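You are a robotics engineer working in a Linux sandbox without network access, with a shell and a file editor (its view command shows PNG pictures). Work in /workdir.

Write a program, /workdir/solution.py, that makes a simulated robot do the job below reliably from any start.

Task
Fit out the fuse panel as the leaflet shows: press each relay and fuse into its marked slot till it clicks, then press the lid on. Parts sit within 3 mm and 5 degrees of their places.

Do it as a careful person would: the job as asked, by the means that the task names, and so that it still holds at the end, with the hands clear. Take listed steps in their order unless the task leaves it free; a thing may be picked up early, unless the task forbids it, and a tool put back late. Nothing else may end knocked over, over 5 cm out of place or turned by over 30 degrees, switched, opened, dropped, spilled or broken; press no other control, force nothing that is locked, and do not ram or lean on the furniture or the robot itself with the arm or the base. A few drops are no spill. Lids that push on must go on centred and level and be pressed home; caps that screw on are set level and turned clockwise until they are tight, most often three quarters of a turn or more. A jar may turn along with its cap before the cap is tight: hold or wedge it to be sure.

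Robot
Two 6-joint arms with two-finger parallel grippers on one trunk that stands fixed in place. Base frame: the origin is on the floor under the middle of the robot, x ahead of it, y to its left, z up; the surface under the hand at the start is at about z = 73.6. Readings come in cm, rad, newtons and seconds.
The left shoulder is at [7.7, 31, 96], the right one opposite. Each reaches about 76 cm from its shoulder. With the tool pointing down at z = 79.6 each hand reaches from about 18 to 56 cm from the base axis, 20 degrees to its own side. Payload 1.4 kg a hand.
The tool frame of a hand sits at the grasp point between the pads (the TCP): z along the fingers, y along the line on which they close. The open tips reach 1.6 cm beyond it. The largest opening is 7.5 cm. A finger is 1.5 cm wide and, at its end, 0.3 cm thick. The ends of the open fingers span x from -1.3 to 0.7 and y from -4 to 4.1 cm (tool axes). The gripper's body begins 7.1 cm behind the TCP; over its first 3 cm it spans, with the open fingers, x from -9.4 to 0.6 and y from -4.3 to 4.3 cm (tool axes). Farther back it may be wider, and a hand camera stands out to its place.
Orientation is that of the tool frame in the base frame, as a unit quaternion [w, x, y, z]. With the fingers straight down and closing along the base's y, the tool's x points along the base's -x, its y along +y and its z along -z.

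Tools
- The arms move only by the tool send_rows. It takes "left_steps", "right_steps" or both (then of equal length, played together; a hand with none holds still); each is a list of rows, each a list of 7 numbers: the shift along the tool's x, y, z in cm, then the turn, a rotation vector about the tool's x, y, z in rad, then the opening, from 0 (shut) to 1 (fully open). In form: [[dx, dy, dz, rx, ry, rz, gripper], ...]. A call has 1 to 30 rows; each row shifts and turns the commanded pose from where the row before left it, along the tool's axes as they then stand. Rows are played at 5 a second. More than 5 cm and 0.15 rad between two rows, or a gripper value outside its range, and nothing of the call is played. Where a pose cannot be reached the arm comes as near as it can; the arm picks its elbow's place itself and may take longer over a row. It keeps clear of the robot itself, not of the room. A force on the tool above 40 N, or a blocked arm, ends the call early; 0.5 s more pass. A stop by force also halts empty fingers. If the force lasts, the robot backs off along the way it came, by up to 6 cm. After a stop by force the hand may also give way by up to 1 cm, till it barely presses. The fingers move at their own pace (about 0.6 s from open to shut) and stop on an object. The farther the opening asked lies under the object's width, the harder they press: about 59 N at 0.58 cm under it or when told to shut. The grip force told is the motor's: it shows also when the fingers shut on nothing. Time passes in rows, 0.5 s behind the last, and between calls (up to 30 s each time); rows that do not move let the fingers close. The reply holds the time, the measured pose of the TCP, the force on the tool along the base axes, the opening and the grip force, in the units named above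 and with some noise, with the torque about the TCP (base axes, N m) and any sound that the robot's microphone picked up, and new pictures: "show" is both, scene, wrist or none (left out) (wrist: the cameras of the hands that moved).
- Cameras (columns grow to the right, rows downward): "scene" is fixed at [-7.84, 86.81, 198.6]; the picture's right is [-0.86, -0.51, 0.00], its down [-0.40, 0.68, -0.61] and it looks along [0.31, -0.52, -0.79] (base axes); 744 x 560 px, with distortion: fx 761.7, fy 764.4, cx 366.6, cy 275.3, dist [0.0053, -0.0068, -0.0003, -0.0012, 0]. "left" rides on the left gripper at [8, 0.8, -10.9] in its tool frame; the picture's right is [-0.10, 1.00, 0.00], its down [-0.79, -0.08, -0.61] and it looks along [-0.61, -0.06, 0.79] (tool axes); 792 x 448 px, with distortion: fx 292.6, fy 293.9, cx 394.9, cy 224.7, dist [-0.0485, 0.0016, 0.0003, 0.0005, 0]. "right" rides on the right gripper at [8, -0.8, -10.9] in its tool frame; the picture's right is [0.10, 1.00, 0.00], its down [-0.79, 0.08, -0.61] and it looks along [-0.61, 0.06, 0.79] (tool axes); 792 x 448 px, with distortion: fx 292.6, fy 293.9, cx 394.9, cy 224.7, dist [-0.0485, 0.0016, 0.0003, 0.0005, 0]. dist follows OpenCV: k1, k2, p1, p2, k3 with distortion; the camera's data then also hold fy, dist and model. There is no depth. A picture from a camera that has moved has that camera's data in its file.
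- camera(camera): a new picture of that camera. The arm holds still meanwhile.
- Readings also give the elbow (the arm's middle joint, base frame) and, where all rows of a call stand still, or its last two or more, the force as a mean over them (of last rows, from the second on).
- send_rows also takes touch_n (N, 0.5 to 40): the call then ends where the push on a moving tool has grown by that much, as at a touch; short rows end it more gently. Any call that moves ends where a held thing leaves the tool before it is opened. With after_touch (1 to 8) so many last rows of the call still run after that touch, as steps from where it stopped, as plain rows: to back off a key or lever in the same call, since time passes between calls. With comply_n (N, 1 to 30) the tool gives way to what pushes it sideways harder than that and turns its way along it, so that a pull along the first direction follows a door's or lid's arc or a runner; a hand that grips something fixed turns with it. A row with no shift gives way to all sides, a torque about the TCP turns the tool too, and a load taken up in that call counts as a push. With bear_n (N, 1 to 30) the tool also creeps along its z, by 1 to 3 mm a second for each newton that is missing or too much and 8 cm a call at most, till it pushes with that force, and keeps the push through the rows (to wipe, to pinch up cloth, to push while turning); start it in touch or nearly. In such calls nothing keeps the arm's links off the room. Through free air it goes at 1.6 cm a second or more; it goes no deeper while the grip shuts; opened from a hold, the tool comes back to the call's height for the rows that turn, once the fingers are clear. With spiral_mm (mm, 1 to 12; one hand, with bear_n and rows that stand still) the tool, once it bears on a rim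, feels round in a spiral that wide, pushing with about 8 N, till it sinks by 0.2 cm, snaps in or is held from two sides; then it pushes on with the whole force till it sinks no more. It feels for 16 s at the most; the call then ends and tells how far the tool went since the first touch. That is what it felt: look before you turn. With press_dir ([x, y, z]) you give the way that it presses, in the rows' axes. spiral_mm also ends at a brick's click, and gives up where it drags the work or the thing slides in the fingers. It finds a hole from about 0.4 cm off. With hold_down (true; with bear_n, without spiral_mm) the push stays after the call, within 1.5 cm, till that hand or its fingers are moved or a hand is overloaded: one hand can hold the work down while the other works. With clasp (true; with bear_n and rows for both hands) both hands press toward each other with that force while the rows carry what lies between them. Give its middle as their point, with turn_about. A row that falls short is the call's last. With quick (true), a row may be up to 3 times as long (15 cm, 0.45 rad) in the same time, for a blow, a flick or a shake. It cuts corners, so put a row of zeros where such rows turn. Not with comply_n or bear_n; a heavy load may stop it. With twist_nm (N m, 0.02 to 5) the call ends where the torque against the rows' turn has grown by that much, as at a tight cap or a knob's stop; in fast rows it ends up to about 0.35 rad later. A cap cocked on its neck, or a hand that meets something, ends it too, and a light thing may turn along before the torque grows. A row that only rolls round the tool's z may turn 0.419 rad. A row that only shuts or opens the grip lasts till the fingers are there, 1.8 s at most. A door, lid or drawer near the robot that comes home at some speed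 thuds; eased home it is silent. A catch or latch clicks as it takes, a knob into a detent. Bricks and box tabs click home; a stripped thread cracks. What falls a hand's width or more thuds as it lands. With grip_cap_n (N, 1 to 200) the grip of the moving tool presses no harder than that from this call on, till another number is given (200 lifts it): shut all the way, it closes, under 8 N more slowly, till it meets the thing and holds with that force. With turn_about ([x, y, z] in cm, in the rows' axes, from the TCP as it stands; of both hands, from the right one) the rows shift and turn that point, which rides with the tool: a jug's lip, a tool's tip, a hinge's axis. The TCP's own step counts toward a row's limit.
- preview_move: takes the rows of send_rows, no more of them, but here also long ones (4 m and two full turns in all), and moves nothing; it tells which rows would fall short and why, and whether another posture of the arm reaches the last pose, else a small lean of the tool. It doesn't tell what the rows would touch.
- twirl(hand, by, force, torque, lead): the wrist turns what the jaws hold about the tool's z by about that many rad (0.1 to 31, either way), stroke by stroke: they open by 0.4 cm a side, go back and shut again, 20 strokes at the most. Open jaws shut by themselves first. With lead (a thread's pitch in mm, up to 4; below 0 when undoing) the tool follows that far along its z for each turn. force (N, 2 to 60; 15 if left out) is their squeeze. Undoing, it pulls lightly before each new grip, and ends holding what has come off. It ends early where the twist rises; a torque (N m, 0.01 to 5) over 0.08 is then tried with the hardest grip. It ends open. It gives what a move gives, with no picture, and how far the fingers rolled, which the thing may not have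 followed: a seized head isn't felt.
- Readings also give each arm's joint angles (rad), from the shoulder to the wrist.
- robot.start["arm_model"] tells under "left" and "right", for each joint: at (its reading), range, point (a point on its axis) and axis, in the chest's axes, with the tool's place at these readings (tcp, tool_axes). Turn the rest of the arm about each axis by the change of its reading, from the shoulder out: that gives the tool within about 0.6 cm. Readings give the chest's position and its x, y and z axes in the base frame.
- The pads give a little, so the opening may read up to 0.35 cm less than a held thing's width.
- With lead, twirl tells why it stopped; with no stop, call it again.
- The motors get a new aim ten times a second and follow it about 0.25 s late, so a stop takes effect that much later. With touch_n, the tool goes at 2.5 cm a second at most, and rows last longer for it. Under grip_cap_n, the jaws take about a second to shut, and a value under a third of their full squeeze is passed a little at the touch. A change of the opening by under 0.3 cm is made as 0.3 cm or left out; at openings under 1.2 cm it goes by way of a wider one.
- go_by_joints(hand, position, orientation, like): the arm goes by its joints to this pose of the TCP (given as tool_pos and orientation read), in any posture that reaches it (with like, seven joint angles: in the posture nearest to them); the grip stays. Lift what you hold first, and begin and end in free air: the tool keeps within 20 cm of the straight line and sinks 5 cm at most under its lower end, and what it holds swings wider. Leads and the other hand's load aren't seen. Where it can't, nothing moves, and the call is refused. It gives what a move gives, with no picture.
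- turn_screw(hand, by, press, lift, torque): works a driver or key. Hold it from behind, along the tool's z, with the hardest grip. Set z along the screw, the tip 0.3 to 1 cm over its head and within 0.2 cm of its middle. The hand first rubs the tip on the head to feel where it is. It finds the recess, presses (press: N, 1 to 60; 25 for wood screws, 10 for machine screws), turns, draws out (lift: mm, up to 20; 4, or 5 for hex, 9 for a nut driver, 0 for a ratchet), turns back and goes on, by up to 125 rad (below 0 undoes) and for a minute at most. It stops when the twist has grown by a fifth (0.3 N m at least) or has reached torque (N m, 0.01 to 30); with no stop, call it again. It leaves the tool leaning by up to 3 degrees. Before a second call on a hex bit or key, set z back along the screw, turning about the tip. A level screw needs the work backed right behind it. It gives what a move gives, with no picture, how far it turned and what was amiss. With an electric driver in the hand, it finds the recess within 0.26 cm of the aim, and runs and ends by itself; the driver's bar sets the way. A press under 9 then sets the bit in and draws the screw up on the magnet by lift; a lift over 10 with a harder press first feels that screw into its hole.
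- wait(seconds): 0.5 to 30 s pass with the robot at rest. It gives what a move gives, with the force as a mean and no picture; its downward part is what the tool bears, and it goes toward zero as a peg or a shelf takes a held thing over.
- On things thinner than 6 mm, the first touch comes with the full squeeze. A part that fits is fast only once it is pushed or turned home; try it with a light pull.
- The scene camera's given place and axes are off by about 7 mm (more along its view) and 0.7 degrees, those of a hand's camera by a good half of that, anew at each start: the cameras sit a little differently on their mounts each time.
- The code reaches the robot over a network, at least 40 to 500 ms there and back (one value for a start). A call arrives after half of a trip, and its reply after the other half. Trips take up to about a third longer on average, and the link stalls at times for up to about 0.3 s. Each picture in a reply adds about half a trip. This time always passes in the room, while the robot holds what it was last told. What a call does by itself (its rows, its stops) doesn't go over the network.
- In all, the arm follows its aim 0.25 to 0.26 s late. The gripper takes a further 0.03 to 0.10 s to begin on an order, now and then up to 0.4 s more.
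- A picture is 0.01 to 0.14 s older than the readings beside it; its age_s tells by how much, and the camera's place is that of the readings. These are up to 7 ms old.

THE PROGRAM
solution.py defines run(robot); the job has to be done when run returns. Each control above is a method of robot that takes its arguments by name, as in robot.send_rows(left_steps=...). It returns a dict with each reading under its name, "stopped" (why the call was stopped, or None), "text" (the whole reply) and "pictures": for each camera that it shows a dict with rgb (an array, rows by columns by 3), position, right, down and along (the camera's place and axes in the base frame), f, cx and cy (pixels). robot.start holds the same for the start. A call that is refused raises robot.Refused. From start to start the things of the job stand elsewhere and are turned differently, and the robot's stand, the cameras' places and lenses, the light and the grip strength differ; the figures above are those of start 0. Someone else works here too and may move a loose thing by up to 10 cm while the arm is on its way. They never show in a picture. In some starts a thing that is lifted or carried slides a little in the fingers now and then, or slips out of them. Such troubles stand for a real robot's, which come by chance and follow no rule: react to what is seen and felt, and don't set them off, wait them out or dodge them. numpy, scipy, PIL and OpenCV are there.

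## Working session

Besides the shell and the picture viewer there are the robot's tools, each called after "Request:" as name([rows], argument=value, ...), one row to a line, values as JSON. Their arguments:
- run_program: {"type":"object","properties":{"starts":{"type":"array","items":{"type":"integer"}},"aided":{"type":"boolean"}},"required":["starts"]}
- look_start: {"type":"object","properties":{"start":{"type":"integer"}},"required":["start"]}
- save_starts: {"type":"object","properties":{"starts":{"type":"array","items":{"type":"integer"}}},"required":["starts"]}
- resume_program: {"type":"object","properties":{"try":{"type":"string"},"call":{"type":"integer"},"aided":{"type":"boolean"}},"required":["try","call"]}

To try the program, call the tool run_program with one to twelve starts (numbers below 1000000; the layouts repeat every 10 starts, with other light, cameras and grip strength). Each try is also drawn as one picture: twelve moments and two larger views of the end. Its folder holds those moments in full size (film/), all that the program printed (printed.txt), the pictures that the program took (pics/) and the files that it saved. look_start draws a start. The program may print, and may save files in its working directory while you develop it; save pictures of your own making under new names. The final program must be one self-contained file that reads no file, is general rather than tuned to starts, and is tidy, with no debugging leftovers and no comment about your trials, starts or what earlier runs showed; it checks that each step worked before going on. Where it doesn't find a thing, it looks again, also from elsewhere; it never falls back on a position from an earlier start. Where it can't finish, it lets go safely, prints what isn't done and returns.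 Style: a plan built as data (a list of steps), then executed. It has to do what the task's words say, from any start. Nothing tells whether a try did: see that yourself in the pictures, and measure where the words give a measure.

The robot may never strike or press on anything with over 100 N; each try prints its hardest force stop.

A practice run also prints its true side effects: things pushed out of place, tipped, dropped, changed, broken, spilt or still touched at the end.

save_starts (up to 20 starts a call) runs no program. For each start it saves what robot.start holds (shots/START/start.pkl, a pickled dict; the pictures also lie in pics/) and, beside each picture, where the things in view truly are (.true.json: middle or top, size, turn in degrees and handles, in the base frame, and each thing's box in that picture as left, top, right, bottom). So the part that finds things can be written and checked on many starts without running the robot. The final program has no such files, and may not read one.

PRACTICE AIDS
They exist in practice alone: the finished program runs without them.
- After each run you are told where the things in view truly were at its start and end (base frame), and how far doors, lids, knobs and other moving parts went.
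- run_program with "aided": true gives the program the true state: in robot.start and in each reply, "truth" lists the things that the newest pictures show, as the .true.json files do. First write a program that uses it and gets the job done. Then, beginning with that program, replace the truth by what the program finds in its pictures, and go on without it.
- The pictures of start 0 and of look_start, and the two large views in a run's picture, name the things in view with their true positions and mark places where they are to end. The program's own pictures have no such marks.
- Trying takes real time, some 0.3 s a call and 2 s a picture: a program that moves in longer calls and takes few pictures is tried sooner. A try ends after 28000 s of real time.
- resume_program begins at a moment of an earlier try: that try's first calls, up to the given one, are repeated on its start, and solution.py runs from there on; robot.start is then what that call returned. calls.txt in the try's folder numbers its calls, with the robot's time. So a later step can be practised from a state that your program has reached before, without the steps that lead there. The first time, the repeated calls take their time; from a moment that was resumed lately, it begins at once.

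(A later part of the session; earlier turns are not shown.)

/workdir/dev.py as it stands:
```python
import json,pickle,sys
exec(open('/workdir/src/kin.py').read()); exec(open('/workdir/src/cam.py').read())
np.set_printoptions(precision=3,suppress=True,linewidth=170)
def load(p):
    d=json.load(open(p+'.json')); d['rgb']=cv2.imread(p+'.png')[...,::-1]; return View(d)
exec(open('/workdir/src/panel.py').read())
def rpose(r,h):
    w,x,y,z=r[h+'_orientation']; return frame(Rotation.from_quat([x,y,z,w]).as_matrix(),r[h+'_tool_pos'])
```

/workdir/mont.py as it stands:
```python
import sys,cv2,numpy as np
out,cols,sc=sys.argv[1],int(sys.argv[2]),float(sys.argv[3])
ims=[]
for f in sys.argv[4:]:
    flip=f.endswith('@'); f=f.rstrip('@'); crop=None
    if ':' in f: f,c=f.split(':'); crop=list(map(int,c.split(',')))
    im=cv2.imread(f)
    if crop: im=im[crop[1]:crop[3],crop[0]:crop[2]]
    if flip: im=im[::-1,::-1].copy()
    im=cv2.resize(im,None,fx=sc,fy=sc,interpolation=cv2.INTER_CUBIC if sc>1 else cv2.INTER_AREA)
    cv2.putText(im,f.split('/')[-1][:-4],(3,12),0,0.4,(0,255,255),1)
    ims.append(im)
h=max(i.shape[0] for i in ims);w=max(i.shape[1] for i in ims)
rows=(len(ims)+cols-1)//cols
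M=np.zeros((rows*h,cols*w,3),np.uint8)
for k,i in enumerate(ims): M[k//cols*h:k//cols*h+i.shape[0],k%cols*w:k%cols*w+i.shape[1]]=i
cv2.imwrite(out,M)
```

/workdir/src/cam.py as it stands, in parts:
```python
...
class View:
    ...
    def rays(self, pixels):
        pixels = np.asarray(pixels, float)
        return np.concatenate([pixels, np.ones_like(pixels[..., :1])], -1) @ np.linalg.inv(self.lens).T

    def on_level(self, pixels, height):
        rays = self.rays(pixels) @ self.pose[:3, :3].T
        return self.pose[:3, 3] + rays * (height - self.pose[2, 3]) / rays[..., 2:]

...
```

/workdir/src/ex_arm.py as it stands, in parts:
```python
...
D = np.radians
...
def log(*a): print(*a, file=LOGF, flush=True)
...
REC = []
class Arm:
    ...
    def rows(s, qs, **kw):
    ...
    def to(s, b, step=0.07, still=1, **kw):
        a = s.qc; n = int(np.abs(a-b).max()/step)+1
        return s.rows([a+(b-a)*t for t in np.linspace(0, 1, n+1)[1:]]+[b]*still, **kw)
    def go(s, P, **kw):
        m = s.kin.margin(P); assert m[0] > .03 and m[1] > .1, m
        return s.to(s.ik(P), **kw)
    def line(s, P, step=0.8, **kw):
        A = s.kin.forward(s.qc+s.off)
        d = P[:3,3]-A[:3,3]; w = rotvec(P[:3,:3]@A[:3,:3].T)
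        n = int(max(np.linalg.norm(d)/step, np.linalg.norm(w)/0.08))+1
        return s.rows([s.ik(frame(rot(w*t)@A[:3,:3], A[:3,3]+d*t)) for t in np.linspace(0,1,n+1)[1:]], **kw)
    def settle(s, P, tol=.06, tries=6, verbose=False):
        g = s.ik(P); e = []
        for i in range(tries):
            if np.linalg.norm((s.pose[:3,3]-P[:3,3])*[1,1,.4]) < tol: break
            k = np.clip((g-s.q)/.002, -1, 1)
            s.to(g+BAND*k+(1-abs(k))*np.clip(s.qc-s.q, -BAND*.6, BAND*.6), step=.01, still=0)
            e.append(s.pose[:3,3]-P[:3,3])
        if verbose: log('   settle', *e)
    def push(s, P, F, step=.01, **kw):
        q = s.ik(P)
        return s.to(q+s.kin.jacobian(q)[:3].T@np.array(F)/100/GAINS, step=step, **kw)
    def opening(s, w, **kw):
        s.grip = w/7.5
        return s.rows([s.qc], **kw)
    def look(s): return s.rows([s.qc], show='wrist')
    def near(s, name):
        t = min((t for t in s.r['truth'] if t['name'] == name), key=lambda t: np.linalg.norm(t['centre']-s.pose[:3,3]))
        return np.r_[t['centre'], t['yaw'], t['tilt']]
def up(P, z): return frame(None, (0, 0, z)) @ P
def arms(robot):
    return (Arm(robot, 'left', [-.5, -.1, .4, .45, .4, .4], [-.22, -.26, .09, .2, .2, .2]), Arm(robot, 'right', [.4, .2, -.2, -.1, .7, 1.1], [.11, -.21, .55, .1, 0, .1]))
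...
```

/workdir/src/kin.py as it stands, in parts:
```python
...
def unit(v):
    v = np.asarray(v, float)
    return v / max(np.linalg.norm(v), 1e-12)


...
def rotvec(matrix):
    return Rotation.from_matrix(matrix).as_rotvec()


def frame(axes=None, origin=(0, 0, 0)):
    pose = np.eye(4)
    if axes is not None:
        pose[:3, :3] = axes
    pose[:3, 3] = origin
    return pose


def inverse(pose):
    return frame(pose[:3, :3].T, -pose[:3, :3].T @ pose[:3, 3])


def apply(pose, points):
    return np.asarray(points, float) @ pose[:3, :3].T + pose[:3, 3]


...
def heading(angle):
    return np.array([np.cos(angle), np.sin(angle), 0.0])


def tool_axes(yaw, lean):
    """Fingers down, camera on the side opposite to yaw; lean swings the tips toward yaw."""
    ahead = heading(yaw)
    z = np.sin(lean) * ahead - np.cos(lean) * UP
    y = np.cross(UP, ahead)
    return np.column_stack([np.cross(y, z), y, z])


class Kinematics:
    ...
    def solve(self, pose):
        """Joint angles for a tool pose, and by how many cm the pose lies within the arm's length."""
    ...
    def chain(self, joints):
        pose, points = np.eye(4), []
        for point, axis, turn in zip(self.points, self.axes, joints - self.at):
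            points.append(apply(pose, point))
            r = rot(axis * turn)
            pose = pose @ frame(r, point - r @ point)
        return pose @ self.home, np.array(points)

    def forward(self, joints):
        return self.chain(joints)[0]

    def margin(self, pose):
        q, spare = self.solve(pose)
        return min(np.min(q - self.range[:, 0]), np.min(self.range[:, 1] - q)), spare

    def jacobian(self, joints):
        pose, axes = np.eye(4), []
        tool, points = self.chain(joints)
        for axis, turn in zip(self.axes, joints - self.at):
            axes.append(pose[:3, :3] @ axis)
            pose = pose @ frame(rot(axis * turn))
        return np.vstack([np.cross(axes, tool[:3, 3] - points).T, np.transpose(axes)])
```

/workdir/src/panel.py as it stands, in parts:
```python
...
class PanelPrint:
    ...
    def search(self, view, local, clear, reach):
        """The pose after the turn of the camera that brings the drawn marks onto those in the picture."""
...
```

```bash
cd /workdir; R=$(ls -d runs/* | tail -1); echo $R; cat $R/log.txt;  ls $R/pics/*.png | xargs -n1 basename | tr '\n' ' '
```

```text
runs/008_start0
9 at [ 70.97 -30.77  80.4 ] [ 71.6 -31.2  77.1  52.    0. ] F [ 0.44 -0.09 -0.32] w 7.51
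10 shut [ 71.02 -30.7   80.44] [ 71.4 -31.4  77.1  51.    0. ] F [-0.6  -0.15 -0.24] w 5.95
12 up [ 70.57 -30.69  88.3 ] [ 70.8 -31.4  85.   52.    2. ] F [-3.4  -0.29 -1.37] w 5.95
14 over [-1.16 -0.23  3.44] true [-1.25 -0.12  3.3 ] [97.  3.] [ 1.39  1.61 -1.63]
17 hover [-0.77 -0.24  0.8 ] true [-0.85 -0.16  0.8 ] [97.  2.] [-0.3 -0.4  0.2]
21 hover [-0.16  0.05  0.31] true [-0.24 -0.12  0.1 ] [97.  1.] [ 6.2  8.5 -2.1]
23 touch [-0.06  0.18 -0.05] true [-0.12  0.06 -0.1 ] [97.  0.] [-3.35 -3.5   1.54]
25 stir [-0.06  0.1  -1.01] true [-0.05 -0.15 -1.  ] [96.  0.] [-1.2 -2.7  0.5]
26 stir [-0.12  0.16 -0.91] true [-0.05 -0.15 -1.  ] [96.  1.] [ 4.3  3.7 -1.3]
27 push4 [-0.23  0.21 -1.14] true [-0.05 -0.15 -1.  ] [96.  0.] [-1.25 -1.44  4.75]
28 push8 [-0.33  0.26 -1.31] true [-0.05 -0.15 -1.1 ] [96.  0.] [-1.29 -1.47  9.38]
29 push12 [-0.46  0.19 -1.51] true [-0.04 -0.05 -1.1 ] [96.  0.] [ 0.36 -0.24 12.97]
  !! 30 None ['heard: snap']
30 push16 [-0.58  0.14 -1.77] true [-0.04 -0.05 -1.2 ] [96.  0.] [ 2.53  3.22 15.54]
32 ease [-0.44  0.26 -1.57] true [-0.04 -0.05 -1.2 ] [96.  0.] [ 2.   1.8 11.7]
33 ease [-0.22  0.3  -1.36] true [-0.04 -0.05 -1.2 ] [96.  0.] [-5.6 -7.7  6.5]
34 ease [ 0.    0.2  -1.16] true [-0.04 -0.05 -1.2 ] [96.  0.] [-4.8 -5.   1. ]
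35 ease [ 0.03  0.13 -1.16] true [-0.04 -0.05 -1.2 ] [96.  0.] [-6.2 -6.9  1.1]
39 off [-0.37 -0.2   4.08] true [-0.04 -0.05 -1.2 ] [96.  0.] [ 0.09 -0.41 -1.37]
49 shut [ 33.85 -35.44  75.66] [ 34.4 -24.2  75.   79.   90. ] F [-1.02  0.6   0.33] w 0.0
52 turned [ 31.48 -29.44  81.8 ] [ 34.4 -24.2  75.   79.   90. ] F [ 0.59 -0.32 -0.44] w 0.0
54 stood [ 31.21 -29.44  76.53] [ 34.4 -24.2  75.   79.   90. ] F [-0.06  0.89  3.02] w 0.0
58 left [ 31.35 -29.56  83.7 ] [ 34.4 -24.2  75.   79.   90. ] F [ 0.17 -0.2  -0.95] w 5.51
  !! 59 None ["right hand out of reach, approached as far as the arm can: row 6 (row 6: the arm would meet the robot's body; short by 0.3 cm and 0.07 rad)"]
  !! 61 None ["right hand out of reach, approached as far as the arm can: row 1 (row 1: the arm would meet the robot's body; short by 0.6 cm and 0.0 rad)"]
  !! 63 None ["right hand out of reach, approached as far as the arm can: row 1 (row 1: the arm would meet the robot's body; short by 0.3 cm and 0.0 rad)"]
65 shut [ 31.03 -28.65  81.86] [ 34.4 -24.2  75.   79.   90. ] F [0.83 0.92 0.  ] w 0.0
67 left [ 31.37 -27.53  89.62] [ 34.4 -24.2  75.   79.   90. ] F [ 0.3 -2.8 -5. ] w 7.51
0.0
[-18.35 -12.13  10.63] [ 0.02 -0.28 -0.86]
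80 on [61.68 28.79 76.11] [ 62.4  28.4  74.  125.   90. ] F [-0.37  0.31  4.38] w 0.0
81 drag [60.49 28.74 76.13] [ 61.3  28.4  74.  125.   90. ] F [ 1.   0.3 -0.3] w 0.0
82 drag [58.35 28.77 76.09] [ 59.2  28.4  74.  125.   90. ] F [2.9 0.2 3.1] w 0.0
83 drag [56.31 28.84 76.1 ] [ 57.1  28.5  74.  125.   90. ] F [ 3.3 -0.2  1.4] w 0.0
000_left.png 000_right.png 000_scene.png 002_right.png 005_right.png 011_right.png 012_right.png 015_right.png 017_right.png 020_left.png 027_left.png 029_left.png 039_left.png 047_right.png 048_left.png 052_right.png 054_right.png 059_right.png 060_right.png 065_right.png 072_right.png 075_right.png 077_right.png 079_right.png 080_right.png 086_right.png 089_right.png 089_scene.png 099_left.png 104_left.png 
```

```bash
cd /workdir
P=runs/008_start0/pics; python3 mont.py v/a.png 3 0.62 $P/002_right.png@ $P/005_right.png@ $P/012_right.png@ $P/017_right.png@ $P/020_left.png@ $P/047_right.png@ $P/052_right.png@ $P/054_right.png@ $P/099_left.png@; python3 - <<'E'
from dev import *
def tri(obs):
    A=0;b=0
    for s,p in obs:
        v=load(f'shots/{s}/pics/000_scene'); d=unit(v.pose[:3,:3]@v.rays(p)); M=np.eye(3)-np.outer(d,d); A=A+M; b=b+M@v.pose[:3,3]
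    return np.linalg.solve(A,b)
print('front left top',tri([(0,(378,458)),(5,(288,466)),(9,(421,493)),(2,(332,473))]))
print('front left bottom',tri([(5,(289,508)),(9,(420,527))]))
print('front right top',tri([(6,(548,169)),(11,(549,153)),(3,(579,128))]))
print('pole base',tri([(0,(602,314)),(1,(645,206)),(9,(714,304)),(10,(432+0,555))]))
print('leaflet', tri([(0,(186,304)),(10,(242,171))]), tri([(0,(272,163)),(10,(441,122))]), tri([(0,(82,196)),(10,(192,32))]))
v=load('shots/10/pics/000_scene')
print(v.on_level(np.array([[48,78],[50,500],[735,380],[615,5],[152,262],[260,243],[266,293],[155,311],[463,251],[465,277],[100,78],[560,10]]),73.1))
E
```

```text
front left top [16.913 41.863 83.938]
front left bottom [15.969 43.879 80.147]
front right top [ 17.219 -35.962  90.957]
pole base [-4.412  0.379 86.89 ]
leaflet [66.224 30.486 77.311] [73.804 -9.481 78.148] [ 80.585  33.581 102.683]
[[ 90.518  71.511  73.1  ]
 [  5.772  67.536  73.1  ]
 [ 19.936 -61.974  73.1  ]
 [100.578 -50.099  73.1  ]
 [ 49.508  49.253  73.1  ]
 [ 52.129  27.804  73.1  ]
 [ 41.971  26.878  73.1  ]
 [ 39.685  48.574  73.1  ]
 [ 48.131 -12.437  73.1  ]
 [ 42.868 -12.361  73.1  ]
 [ 89.877  60.574  73.1  ]
 [100.076 -38.087  73.1  ]]
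```

View /workdir/v/a.png

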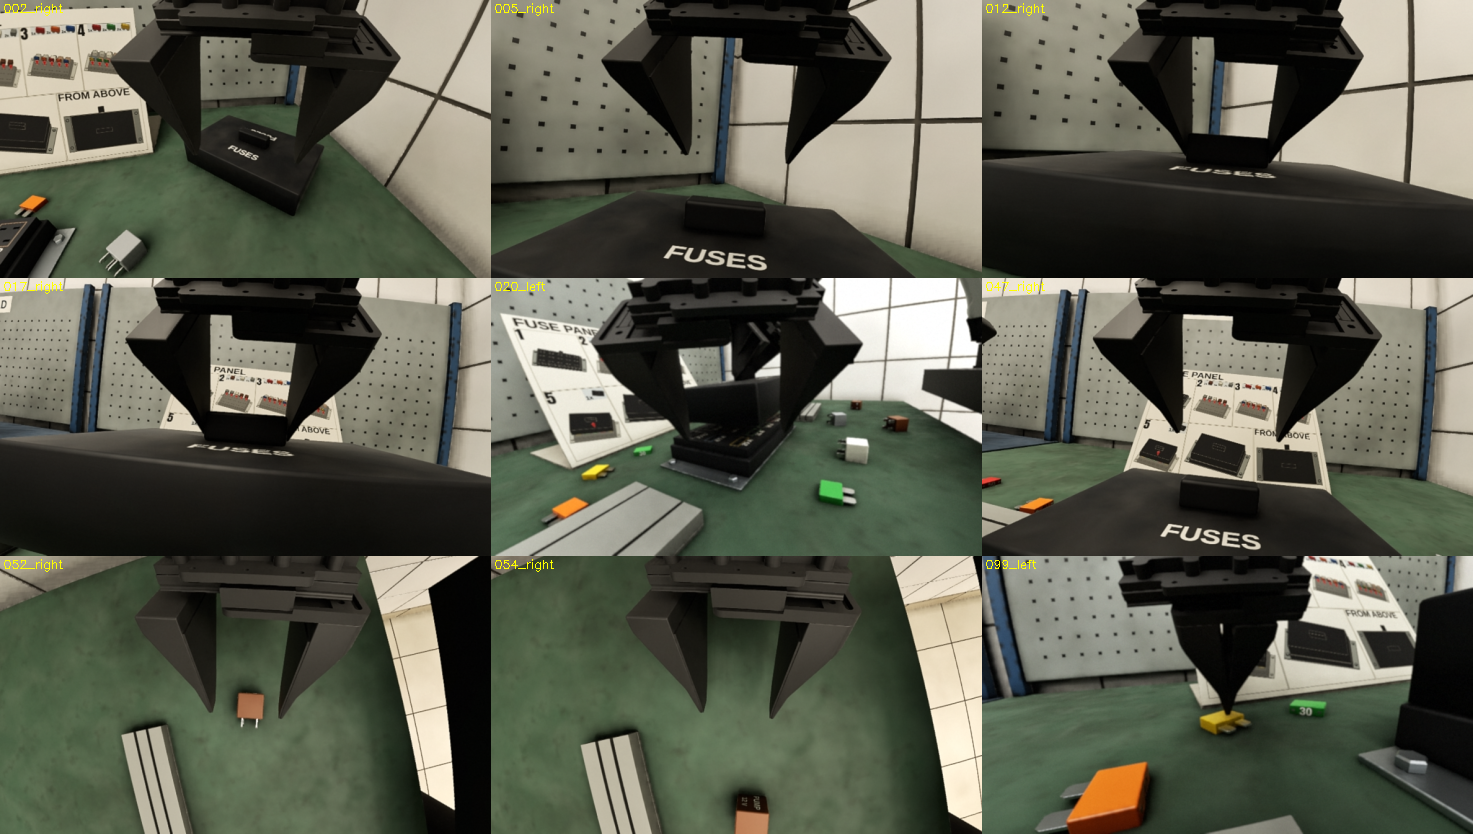

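```bash
cd /workdir; cat > src/ex7.py <<'E'
def run(robot):
    L, R = arms(robot)
    def st(tag, A, n): log(len(REC), tag, A.pose[:3,3], A.near(n), 'F', A.F, 'w', A.r[A.name+'_width'])
    def grasp(p, yaw, lean, c=(0, 0, .9)):
        A = tool_axes(D(yaw), D(lean)); return frame(A, np.array(p)-A@c)
    N = 'relay'
    P = grasp(np.array([34, -34.1, 75])-heading(D(79))*.8, -101, -37)
    R.go(up(P, 12)); R.grip = 5/7.5; R.line(up(P, 3.5)); R.look()
    t = R.near(N); P = grasp(t[:3]-heading(D(t[3]))*.8, t[3]-180, -37)
    R.line(up(P, 7)); R.look(); R.line(up(P, 2.5)); R.look(); R.line(P); R.settle(P, tol=.15, tries=2); R.look(); R.opening(0, show='wrist'); st('shut', R, N)
    R.line(up(P, 7)); P = grasp((36, -42, 73.6+2.7), -65, 53)
    R.go(up(P, 5)); R.look(); st('turned', R, N); R.line(up(P, .8)); R.push(P, [0, 0, -1.], still=2); st('stood', R, N)
    R.opening(3.4); R.opening(5.5); R.line(up(P, 7)); R.look(); st('left', R, N)
    t = R.near(N); P = grasp(t[:3]+[0, 0, .8], 25, 40)
    R.go(up(P, 7)); R.look(); R.line(up(P, 2.5)); R.look(); R.line(P); R.look(); R.opening(0, show='wrist'); st('shut', R, N); R.opening(7.5); R.line(up(P, 8)); st('left', R, N)
    P = grasp(np.array([46.3, -22.8, 74.6])+heading(D(-84))*7.5, 96, 0)
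    R.go(up(P, 6)); R.look(); R.line(P); R.opening(0); log(R.r['right_width']); R.line(up(P, 4), show='both'); R.to(R.qc, still=3); log(R.pose[:3,3]-P[:3,3], R.F)
    R.line(P); R.opening(7.5); R.line(up(P, 8))
    rng = np.random.default_rng(0); out = []
    t0 = time.time()
    for A, y in ((R, -30), (L, 30)):
      A.go(frame(tool_axes(0, D(20)), (42, y, 92)))
      n = 0
      while n < 150:
        P = frame(tool_axes(rng.uniform(-3, 3), D(rng.uniform(-40, 58))), (rng.uniform(0, 40), np.sign(y)*rng.uniform(-10, 60), rng.uniform(75, 90)))
        m = A.kin.margin(P)
        if m[0] < .05 or m[1] < 1: continue
        n += 1
        b = A.kin.solve(P)[0]; qs = [A.qc+(b-A.qc)*t for t in np.linspace(0, 1, 31)]
        Ps = [A.kin.forward(q) for q in qs]; rows = []
        for a, c in zip(Ps, Ps[1:]):
            d = inverse(a)@c; rows.append([*map(float, d[:3, 3]), *map(float, rotvec(d[:3, :3])), 1.])
        r = robot.preview_move(**{A.name+'_steps': rows}); out.append((A.name, qs, r))
        if len(out) < 5: log({k: v for k, v in r.items() if k != 'truth'})
        if time.time()-t0 > 500: break
    log(time.time()-t0)
    pickle.dump((REC, out), open('log.pkl', 'wb'))
E
cat src/kin.py src/cam.py src/panel.py src/ex_arm.py src/ex7.py > solution.py
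```

```text
(no output)
```

Request:
run_program(starts=[0], aided=true)

```text
start 0: the program ran to its end; ended at 118 s after 341 calls; force stops 0; side effects: none; picture: runs/009_start0/film.png
truly, at the start (base frame, cm): relay middle [37.2, -12.6, 75.0], turned 27.0 degrees; relay middle [54.8, -14.0, 75.0], turned 147.0 degrees; relay middle [32.6, 5.9, 75.0], turned 5.0 degrees; relay middle [34.0, -34.1, 75.0], turned 79.0 degrees; relay middle [25.9, -12.4, 75.0], turned 34.0 degrees; maxi fuse middle [33.1, 38.6, 74.0], turned -39.0 degrees; maxi fuse middle [62.8, 4.3, 74.0], turned 76.0 degrees; maxi fuse middle [35.8, 46.2, 74.0], turned 20.0 degrees; maxi fuse middle [55.1, 33.9, 74.0], turned 12.0 degrees; maxi fuse middle [30.8, 32.9, 74.0], turned 89.0 degrees; maxi fuse middle [62.3, 28.4, 74.0], turned 125.0 degrees; maxi fuse middle [64.8, 20.3, 74.0], turned -127.0 degrees; maxi fuse middle [33.1, 16.4, 74.0], turned 99.0 degrees; maxi fuse middle [56.4, 48.1, 74.0], turned 10.0 degrees; maxi fuse middle [37.9, 53.0, 74.0], turned 59.0 degrees; fuse panel lid middle [71.6, -31.2, 77.1], turned 52.0 degrees
truly, at the end (base frame, cm): relay middle [37.2, -12.6, 75.0], turned 27.0 degrees; relay middle [54.8, -14.0, 75.0], turned 147.0 degrees; relay middle [32.6, 5.9, 75.0], turned 5.0 degrees; relay middle [36.0, -42.2, 75.5], turned 114.0 degrees; maxi fuse middle [33.1, 38.6, 74.0], turned -39.0 degrees; maxi fuse middle [62.8, 4.3, 74.0], turned 76.0 degrees; maxi fuse middle [35.8, 46.2, 74.0], turned 20.0 degrees; maxi fuse middle [55.1, 33.9, 74.0], turned 12.0 degrees; maxi fuse middle [30.8, 32.9, 74.0], turned 89.0 degrees; maxi fuse middle [62.3, 28.4, 74.0], turned 125.0 degrees; maxi fuse middle [64.8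, 20.3, 74.0], turned -127.0 degrees; maxi fuse middle [33.1, 16.4, 74.0], turned 99.0 degrees; maxi fuse middle [56.4, 48.1, 74.0], turned 10.0 degrees; maxi fuse middle [37.9, 53.0, 74.0], turned 59.0 degrees; fuse panel lid middle [71.6, -31.2, 77.1], turned 52.0 degrees; relay stand middle [45.5, -22.9, 74.5], turned -84.0 degrees
```

```bash
cd /workdir; R=$(ls -d runs/* | tail -1); echo $R; cut -c1-500 $R/log.txt;  ls $R/pics/*.png | xargs -n1 basename | tr '\n' ' '
```

```text
runs/009_start0
12 shut [ 33.5  -35.24  75.83] [ 34. -34.  75.  97.  89.] F [-0.17  0.47  0.44] w 2.72
15 turned [ 35.53 -41.26  81.55] [ 35.8 -42.2  80.1 114.    1. ] F [ 1.52 -0.28 -0.44] w 2.72
17 stood [ 35.58 -41.29  76.95] [ 35.9 -42.2  75.6 114.    1. ] F [-2.3  -0.08  5.55] w 2.72
21 left [ 35.75 -41.34  83.6 ] [ 35.9 -42.2  75.5 115.    0. ] F [-0.08  0.43 -1.62] w 5.51
28 shut [ 35.57 -42.51  77.11] [ 36.  -42.3  75.5 114.    0. ] F [-0.31 -0.45  1.57] w 2.72
30 left [ 35.36 -42.53  84.75] [ 36.  -42.2  75.5 114.    0. ] F [-3.2  3.5 -1.4] w 7.51
5.17
[-0.57 -0.01  2.68] [ 0.02 -0.28 -5.09]
{'stopped': None, 'text': "right hand would fall short: row 28, 29, 30 (row 28: the arm would meet the robot's body; short by 0.4 cm and 0.0 rad; no clear posture reaches the last pose from here)", 'right hand would fall short': "row 28, 29, 30 (row 28: the arm would meet the robot's body; short by 0.4 cm and 0.0 rad; no clear posture reaches the last pose from here)", 'pictures': {}}
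{'stopped': None, 'text': 'every row is in reach', 'every row is in reach': '', 'pictures': {}}
{'stopped': None, 'text': 'every row is in reach', 'every row is in reach': '', 'pictures': {}}
{'stopped': None, 'text': 'every row is in reach', 'every row is in reach': '', 'pictures': {}}
53.99382758140564
000_left.png 000_right.png 000_scene.png 004_right.png 006_right.png 009_right.png 013_right.png 014_right.png 019_right.png 026_right.png 029_right.png 031_right.png 034_right.png 035_right.png 040_right.png 044_right.png 044_scene.png 
```

```bash
cd /workdir
P=runs/009_start0/pics; python3 mont.py v/a.png 4 2 $P/013_right.png:310,130,490,290@ $P/014_right.png:310,130,490,290@ $P/019_right.png:310,130,490,290@ $P/026_right.png:310,20,490,180@ $P/029_right.png:310,20,490,180@ $P/031_right.png:310,90,490,250@ $P/034_right.png:310,130,490,290@ $P/035_right.png:310,130,490,290@
cat > t3.py <<'E'
from dev import *
import re
from scipy.optimize import least_squares
d=pickle.load(open('shots/0/start.pkl','rb'))
K={h:Kinematics(d['arm_model'][h],frame(np.array(d['chest axes']).T,d['chest position'])) for h in('left','right')}
REC,out=pickle.load(open('runs/009_start0/log.pkl','rb'))
bad=[];good=[];why={}
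for h,qs,r in out:
    m=re.search(r'\(row (\d+): ([^;]*);',r['text'])
    if m:
        i=int(m[1]); why[m[2]]=why.get(m[2],0)+1
        if 'body' in m[2]: bad.append((h,qs[i])); good.append((h,qs[i-1]))
    else: good.append((h,qs[-1]))
print(why,len(good))
def pts(h,q):
    T,p=K[h].chain(q); ax=K[h].jacobian(q)[3:].T
    w=apply(T,K[h].wrist)
    return np.array([T[:3,3],apply(T,[8,0,-10.9]),*apply(T,[[-8.4,3.3,-7],[-8.4,-3.3,-7],[-.4,4,-7],[-.4,-4,-7]]),w,w+(p[4]-w)*1.5,p[3],(p[3]+p[2])/2])
names='tcp cam b1 b2 b3 b4 wrist m5 j4 fore'.split()
B=np.array([pts(*x) for x in bad]);Gd=np.array([pts(*x) for x in good])
def clear(P,p):
    r=np.array([1.6,p[4],1.5,1.5,1.5,1.5,p[5],p[6],p[7],2.5])
    e=np.abs(P-[0,0,(p[2]+p[3])/2])-[p[0],p[1],(p[3]-p[2])/2]
    box=np.linalg.norm(np.maximum(e,0),axis=-1)+np.minimum(e.max(-1),0)
    cyl=np.linalg.norm(np.stack([P[...,0]-6,np.abs(P[...,1])-30,P[...,2]-np.clip(P[...,2],88,97)],-1),axis=-1)-p[8]
    pole=np.hypot(P[...,0]-p[10],P[...,1])-p[9]
    return np.stack([box,cyl,pole],-1)-r[:,None]
p0=np.array([15,40,82,88,2,3,3,3,4.5,4,-3.])
f=lambda p:np.r_[np.maximum(clear(B,p).min((1,2))+.1,0),np.minimum(clear(Gd,p).min((1,2))+.1,0),(p-p0)*.03]
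s=least_squares(f,p0,loss='soft_l1',f_scale=.3); print(s.x)
c=clear(B,s.x); print(np.sort(c.min((1,2))).round(1)); print(np.sort(clear(Gd,s.x).min((1,2)))[:15].round(1))
import collections
print(collections.Counter((names[i//3],i%3) for i in c.reshape(len(c),-1).argmin(1).tolist()))
E
python3 t3.py
```

```text
{"the arm would meet the robot's body": 123} 300
[17.681 45.669 81.401 86.161  0.681  2.818  3.     3.     7.362  0.332 -0.696]
[-2.4 -2.3 -2.1 -2.1 -1.8 -1.8 -1.7 -1.7 -1.6 -1.6 -1.6 -1.5 -1.5 -1.5 -1.5 -1.4 -1.4 -1.3 -1.3 -1.2 -1.1 -1.1 -1.1 -1.1 -1.1 -1.1 -1.  -1.  -1.  -1.  -1.  -1.  -1.
 -1.  -0.9 -0.8 -0.8 -0.8 -0.8 -0.8 -0.8 -0.7 -0.7 -0.7 -0.7 -0.6 -0.6 -0.6 -0.6 -0.6 -0.6 -0.6 -0.6 -0.5 -0.5 -0.5 -0.5 -0.5 -0.4 -0.4 -0.4 -0.4 -0.4 -0.4 -0.4 -0.3
 -0.3 -0.3 -0.3 -0.3 -0.3 -0.3 -0.3 -0.2 -0.2 -0.2 -0.2 -0.2 -0.2 -0.2 -0.2 -0.1 -0.1 -0.1 -0.1 -0.1 -0.1 -0.1 -0.  -0.  -0.   0.   0.   0.   0.   0.1  0.1  0.1  0.1
  0.2  0.2  0.2  0.2  0.2  0.2  0.2  0.3  0.4  0.4  0.4  0.4  0.5  0.6  0.6  0.7  1.   1.   1.2  1.2  1.2  1.3  1.4  1.4]
[-2.4 -2.1 -1.8 -1.7 -1.4 -1.3 -1.3 -1.2 -1.2 -1.1 -1.  -0.7 -0.7 -0.7 -0.6]
Counter({('tcp', 0): 54, ('b4', 0): 14, ('b3', 0): 13, ('cam', 1): 10, ('b1', 0): 7, ('cam', 0): 7, ('b2', 0): 7, ('b4', 1): 4, ('b1', 1): 2, ('cam', 2): 2, ('b3', 1): 1, ('m5', 2): 1, ('tcp', 1): 1})
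```

View /workdir/v/a.png

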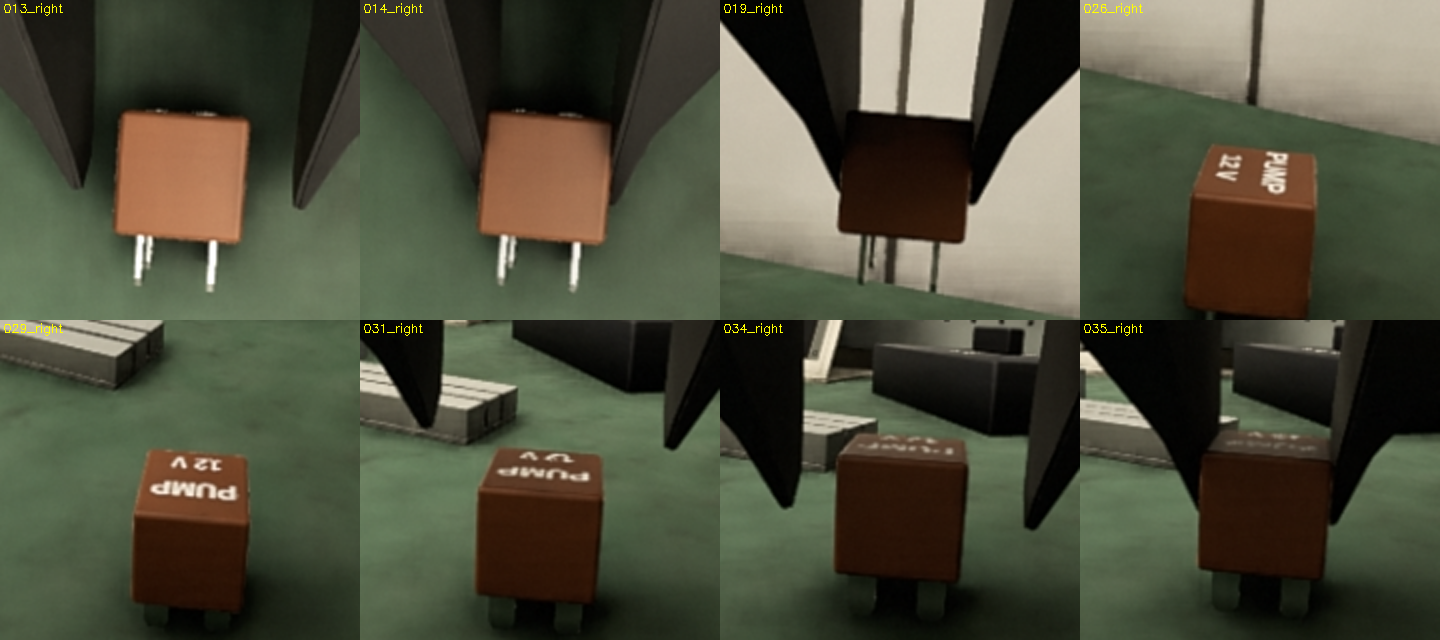

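```bash
cd /workdir && ls && wc -l src/* && cat src/kin.py src/cam.py
```

```text
dev.py
mont.py
pics
runs
shots
solution.py
src
start0
t1.py
t2.py
t3.py
v
   43 src/cam.py
   22 src/ex1.py
   40 src/ex2.py
   27 src/ex3.py
   26 src/ex4.py
   44 src/ex5.py
   56 src/ex6.py
   37 src/ex7.py
   71 src/ex_arm.py
   43 src/ex_common.py
  116 src/kin.py
  145 src/panel.py
  670 total
import numpy as np
import cv2
from scipy.spatial.transform import Rotation

UP = np.array([0.0, 0.0, 1.0])


def unit(v):
    v = np.asarray(v, float)
    return v / max(np.linalg.norm(v), 1e-12)


def rot(vector):
    return cv2.Rodrigues(np.asarray(vector, float))[0]


def rotvec(matrix):
    return Rotation.from_matrix(matrix).as_rotvec()


def frame(axes=None, origin=(0, 0, 0)):
    pose = np.eye(4)
    if axes is not None:
        pose[:3, :3] = axes
    pose[:3, 3] = origin
    return pose


def inverse(pose):
    return frame(pose[:3, :3].T, -pose[:3, :3].T @ pose[:3, 3])


def apply(pose, points):
    return np.asarray(points, float) @ pose[:3, :3].T + pose[:3, 3]


def wrap(angle):
    return (angle + np.pi) % (2 * np.pi) - np.pi


def heading(angle):
    return np.array([np.cos(angle), np.sin(angle), 0.0])


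def tool_axes(yaw, lean):
    """Fingers down, camera on the side opposite to yaw; lean swings the tips toward yaw."""
    ahead = heading(yaw)
    z = np.sin(lean) * ahead - np.cos(lean) * UP
    y = np.cross(UP, ahead)
    return np.column_stack([np.cross(y, z), y, z])


class Kinematics:
    def __init__(self, model, chest):
        keep = [i for i, axis in enumerate(model["axis"]) if np.linalg.norm(axis) > 0.5]
        self.keep = keep
        self.at = np.array(model["at"])[keep]
        self.range = np.array(model["range"])[keep]
        self.points = apply(chest, np.array(model["point"])[keep])
        self.axes = np.array([unit(chest[:3, :3] @ model["axis"][i]) for i in keep])
        axes = Rotation.from_matrix(np.array(model["tool_axes"]).T).as_matrix()
        self.home = chest @ frame(axes, model["tcp"])
        p, a = self.points, self.axes
        self.base = np.array([p[0, 0], p[0, 1], p[1, 2]])
        self.offset = np.linalg.norm(p[1] - self.base)
        self.upper = np.linalg.norm(p[2] - p[1])
        self.fore = np.linalg.norm(p[3] - p[2])
        wrist = p[5] + a[5] * ((p[4] - p[5]) @ a[5])
        self.neck = np.linalg.norm(wrist - p[3])
        self.wrist = apply(inverse(self.home), wrist)
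        out = unit((wrist - self.base) * [1, 1, 0])
        self.signs = np.sign([a[0, 2], 1, 1, 1, a[4] @ np.cross(self.home[:3, 2], np.cross(UP, out)),
                              a[5] @ self.home[:3, 2]])
        self.zero = np.zeros(6)
        self.zero = self.at - self.solve(self.home)[0]

    def solve(self, pose):
        """Joint angles for a tool pose, and by how many cm the pose lies within the arm's length."""
        wrist = apply(pose, self.wrist) - self.base
        swing = np.arctan2(wrist[1], wrist[0])
        out = heading(swing)
        side = np.array([-out[1], out[0], 0.0])
        z = pose[:3, 2]
        pitch = np.arctan2(z @ out, z[2]) % (2 * np.pi)
        bend = np.arcsin(np.clip(z @ side, -1, 1))
        roll = np.arctan2(pose[:3, 0] @ side, pose[:3, 1] @ side)
        r = wrist @ out - self.offset - self.neck * np.sin(pitch)
        h = wrist[2] - self.neck * np.cos(pitch)
        span = max(np.hypot(r, h), 1e-6)
        elbow = np.arccos(np.clip((span ** 2 - self.upper ** 2 - self.fore ** 2) / (2 * self.upper * self.fore), -1, 1))
        shoulder = np.arctan2(r, h) - np.arctan2(self.fore * np.sin(elbow), self.upper + self.fore * np.cos(elbow))
        angles = np.array([swing, shoulder, elbow, pitch - shoulder - elbow, bend, roll])
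        return angles * self.signs + self.zero, self.upper + self.fore - span

    def chain(self, joints):
        pose, points = np.eye(4), []
        for point, axis, turn in zip(self.points, self.axes, joints - self.at):
            points.append(apply(pose, point))
            r = rot(axis * turn)
            pose = pose @ frame(r, point - r @ point)
        return pose @ self.home, np.array(points)

    def forward(self, joints):
        return self.chain(joints)[0]

    def margin(self, pose):
        q, spare = self.solve(pose)
        return min(np.min(q - self.range[:, 0]), np.min(self.range[:, 1] - q)), spare

    def jacobian(self, joints):
        pose, axes = np.eye(4), []
        tool, points = self.chain(joints)
        for axis, turn in zip(self.axes, joints - self.at):
            axes.append(pose[:3, :3] @ axis)
            pose = pose @ frame(rot(axis * turn))
        return np.vstack([np.cross(axes, tool[:3, 3] - points).T, np.transpose(axes)])


def blur(image, sigma):
    return cv2.GaussianBlur(image, (0, 0), sigma)


def nudge(pose, step):
    """The pose after a shift and a turn along its own axes."""
    return pose @ frame(rot(step[3:6]), step[:3])


class View:
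    """One picture, freed of its lens distortion, with the pose of its camera."""

    def __init__(self, picture):
        raw = np.ascontiguousarray(picture["rgb"], np.uint8)
        self.size = raw.shape[1::-1]
        self.lens = np.array([[picture["f"], 0, picture["cx"]],
                              [0, picture.get("fy", picture["f"]), picture["cy"]], [0, 0, 1]], float)
        dist = np.array(picture.get("dist", np.zeros(5)), float)
        maps = cv2.initUndistortRectifyMap(self.lens, dist, None, self.lens, self.size, cv2.CV_32FC1)
        self.rgb = cv2.remap(raw.astype(np.float32), *maps, cv2.INTER_CUBIC, borderMode=cv2.BORDER_REPLICATE).clip(0, 255)
        self.grey = self.rgb.mean(axis=2)
        axes = np.column_stack([picture["right"], picture["down"], picture["along"]])
        self.pose = frame(Rotation.from_matrix(axes).as_matrix(), picture["position"])

    def pixels(self, local):
        point = np.asarray(local) @ self.lens.T
        return point[..., :2] / np.maximum(point[..., 2:], 0.5)

    def project(self, points):
        return self.pixels(apply(inverse(self.pose), points))

    def rays(self, pixels):
        pixels = np.asarray(pixels, float)
        return np.concatenate([pixels, np.ones_like(pixels[..., :1])], -1) @ np.linalg.inv(self.lens).T

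    def on_level(self, pixels, height):
        rays = self.rays(pixels) @ self.pose[:3, :3].T
        return self.pose[:3, 3] + rays * (height - self.pose[2, 3]) / rays[..., 2:]

    def inside(self, pixels, border=0):
        return np.all((pixels >= border) & (pixels <= np.array(self.size) - 1 - border), axis=-1)
```

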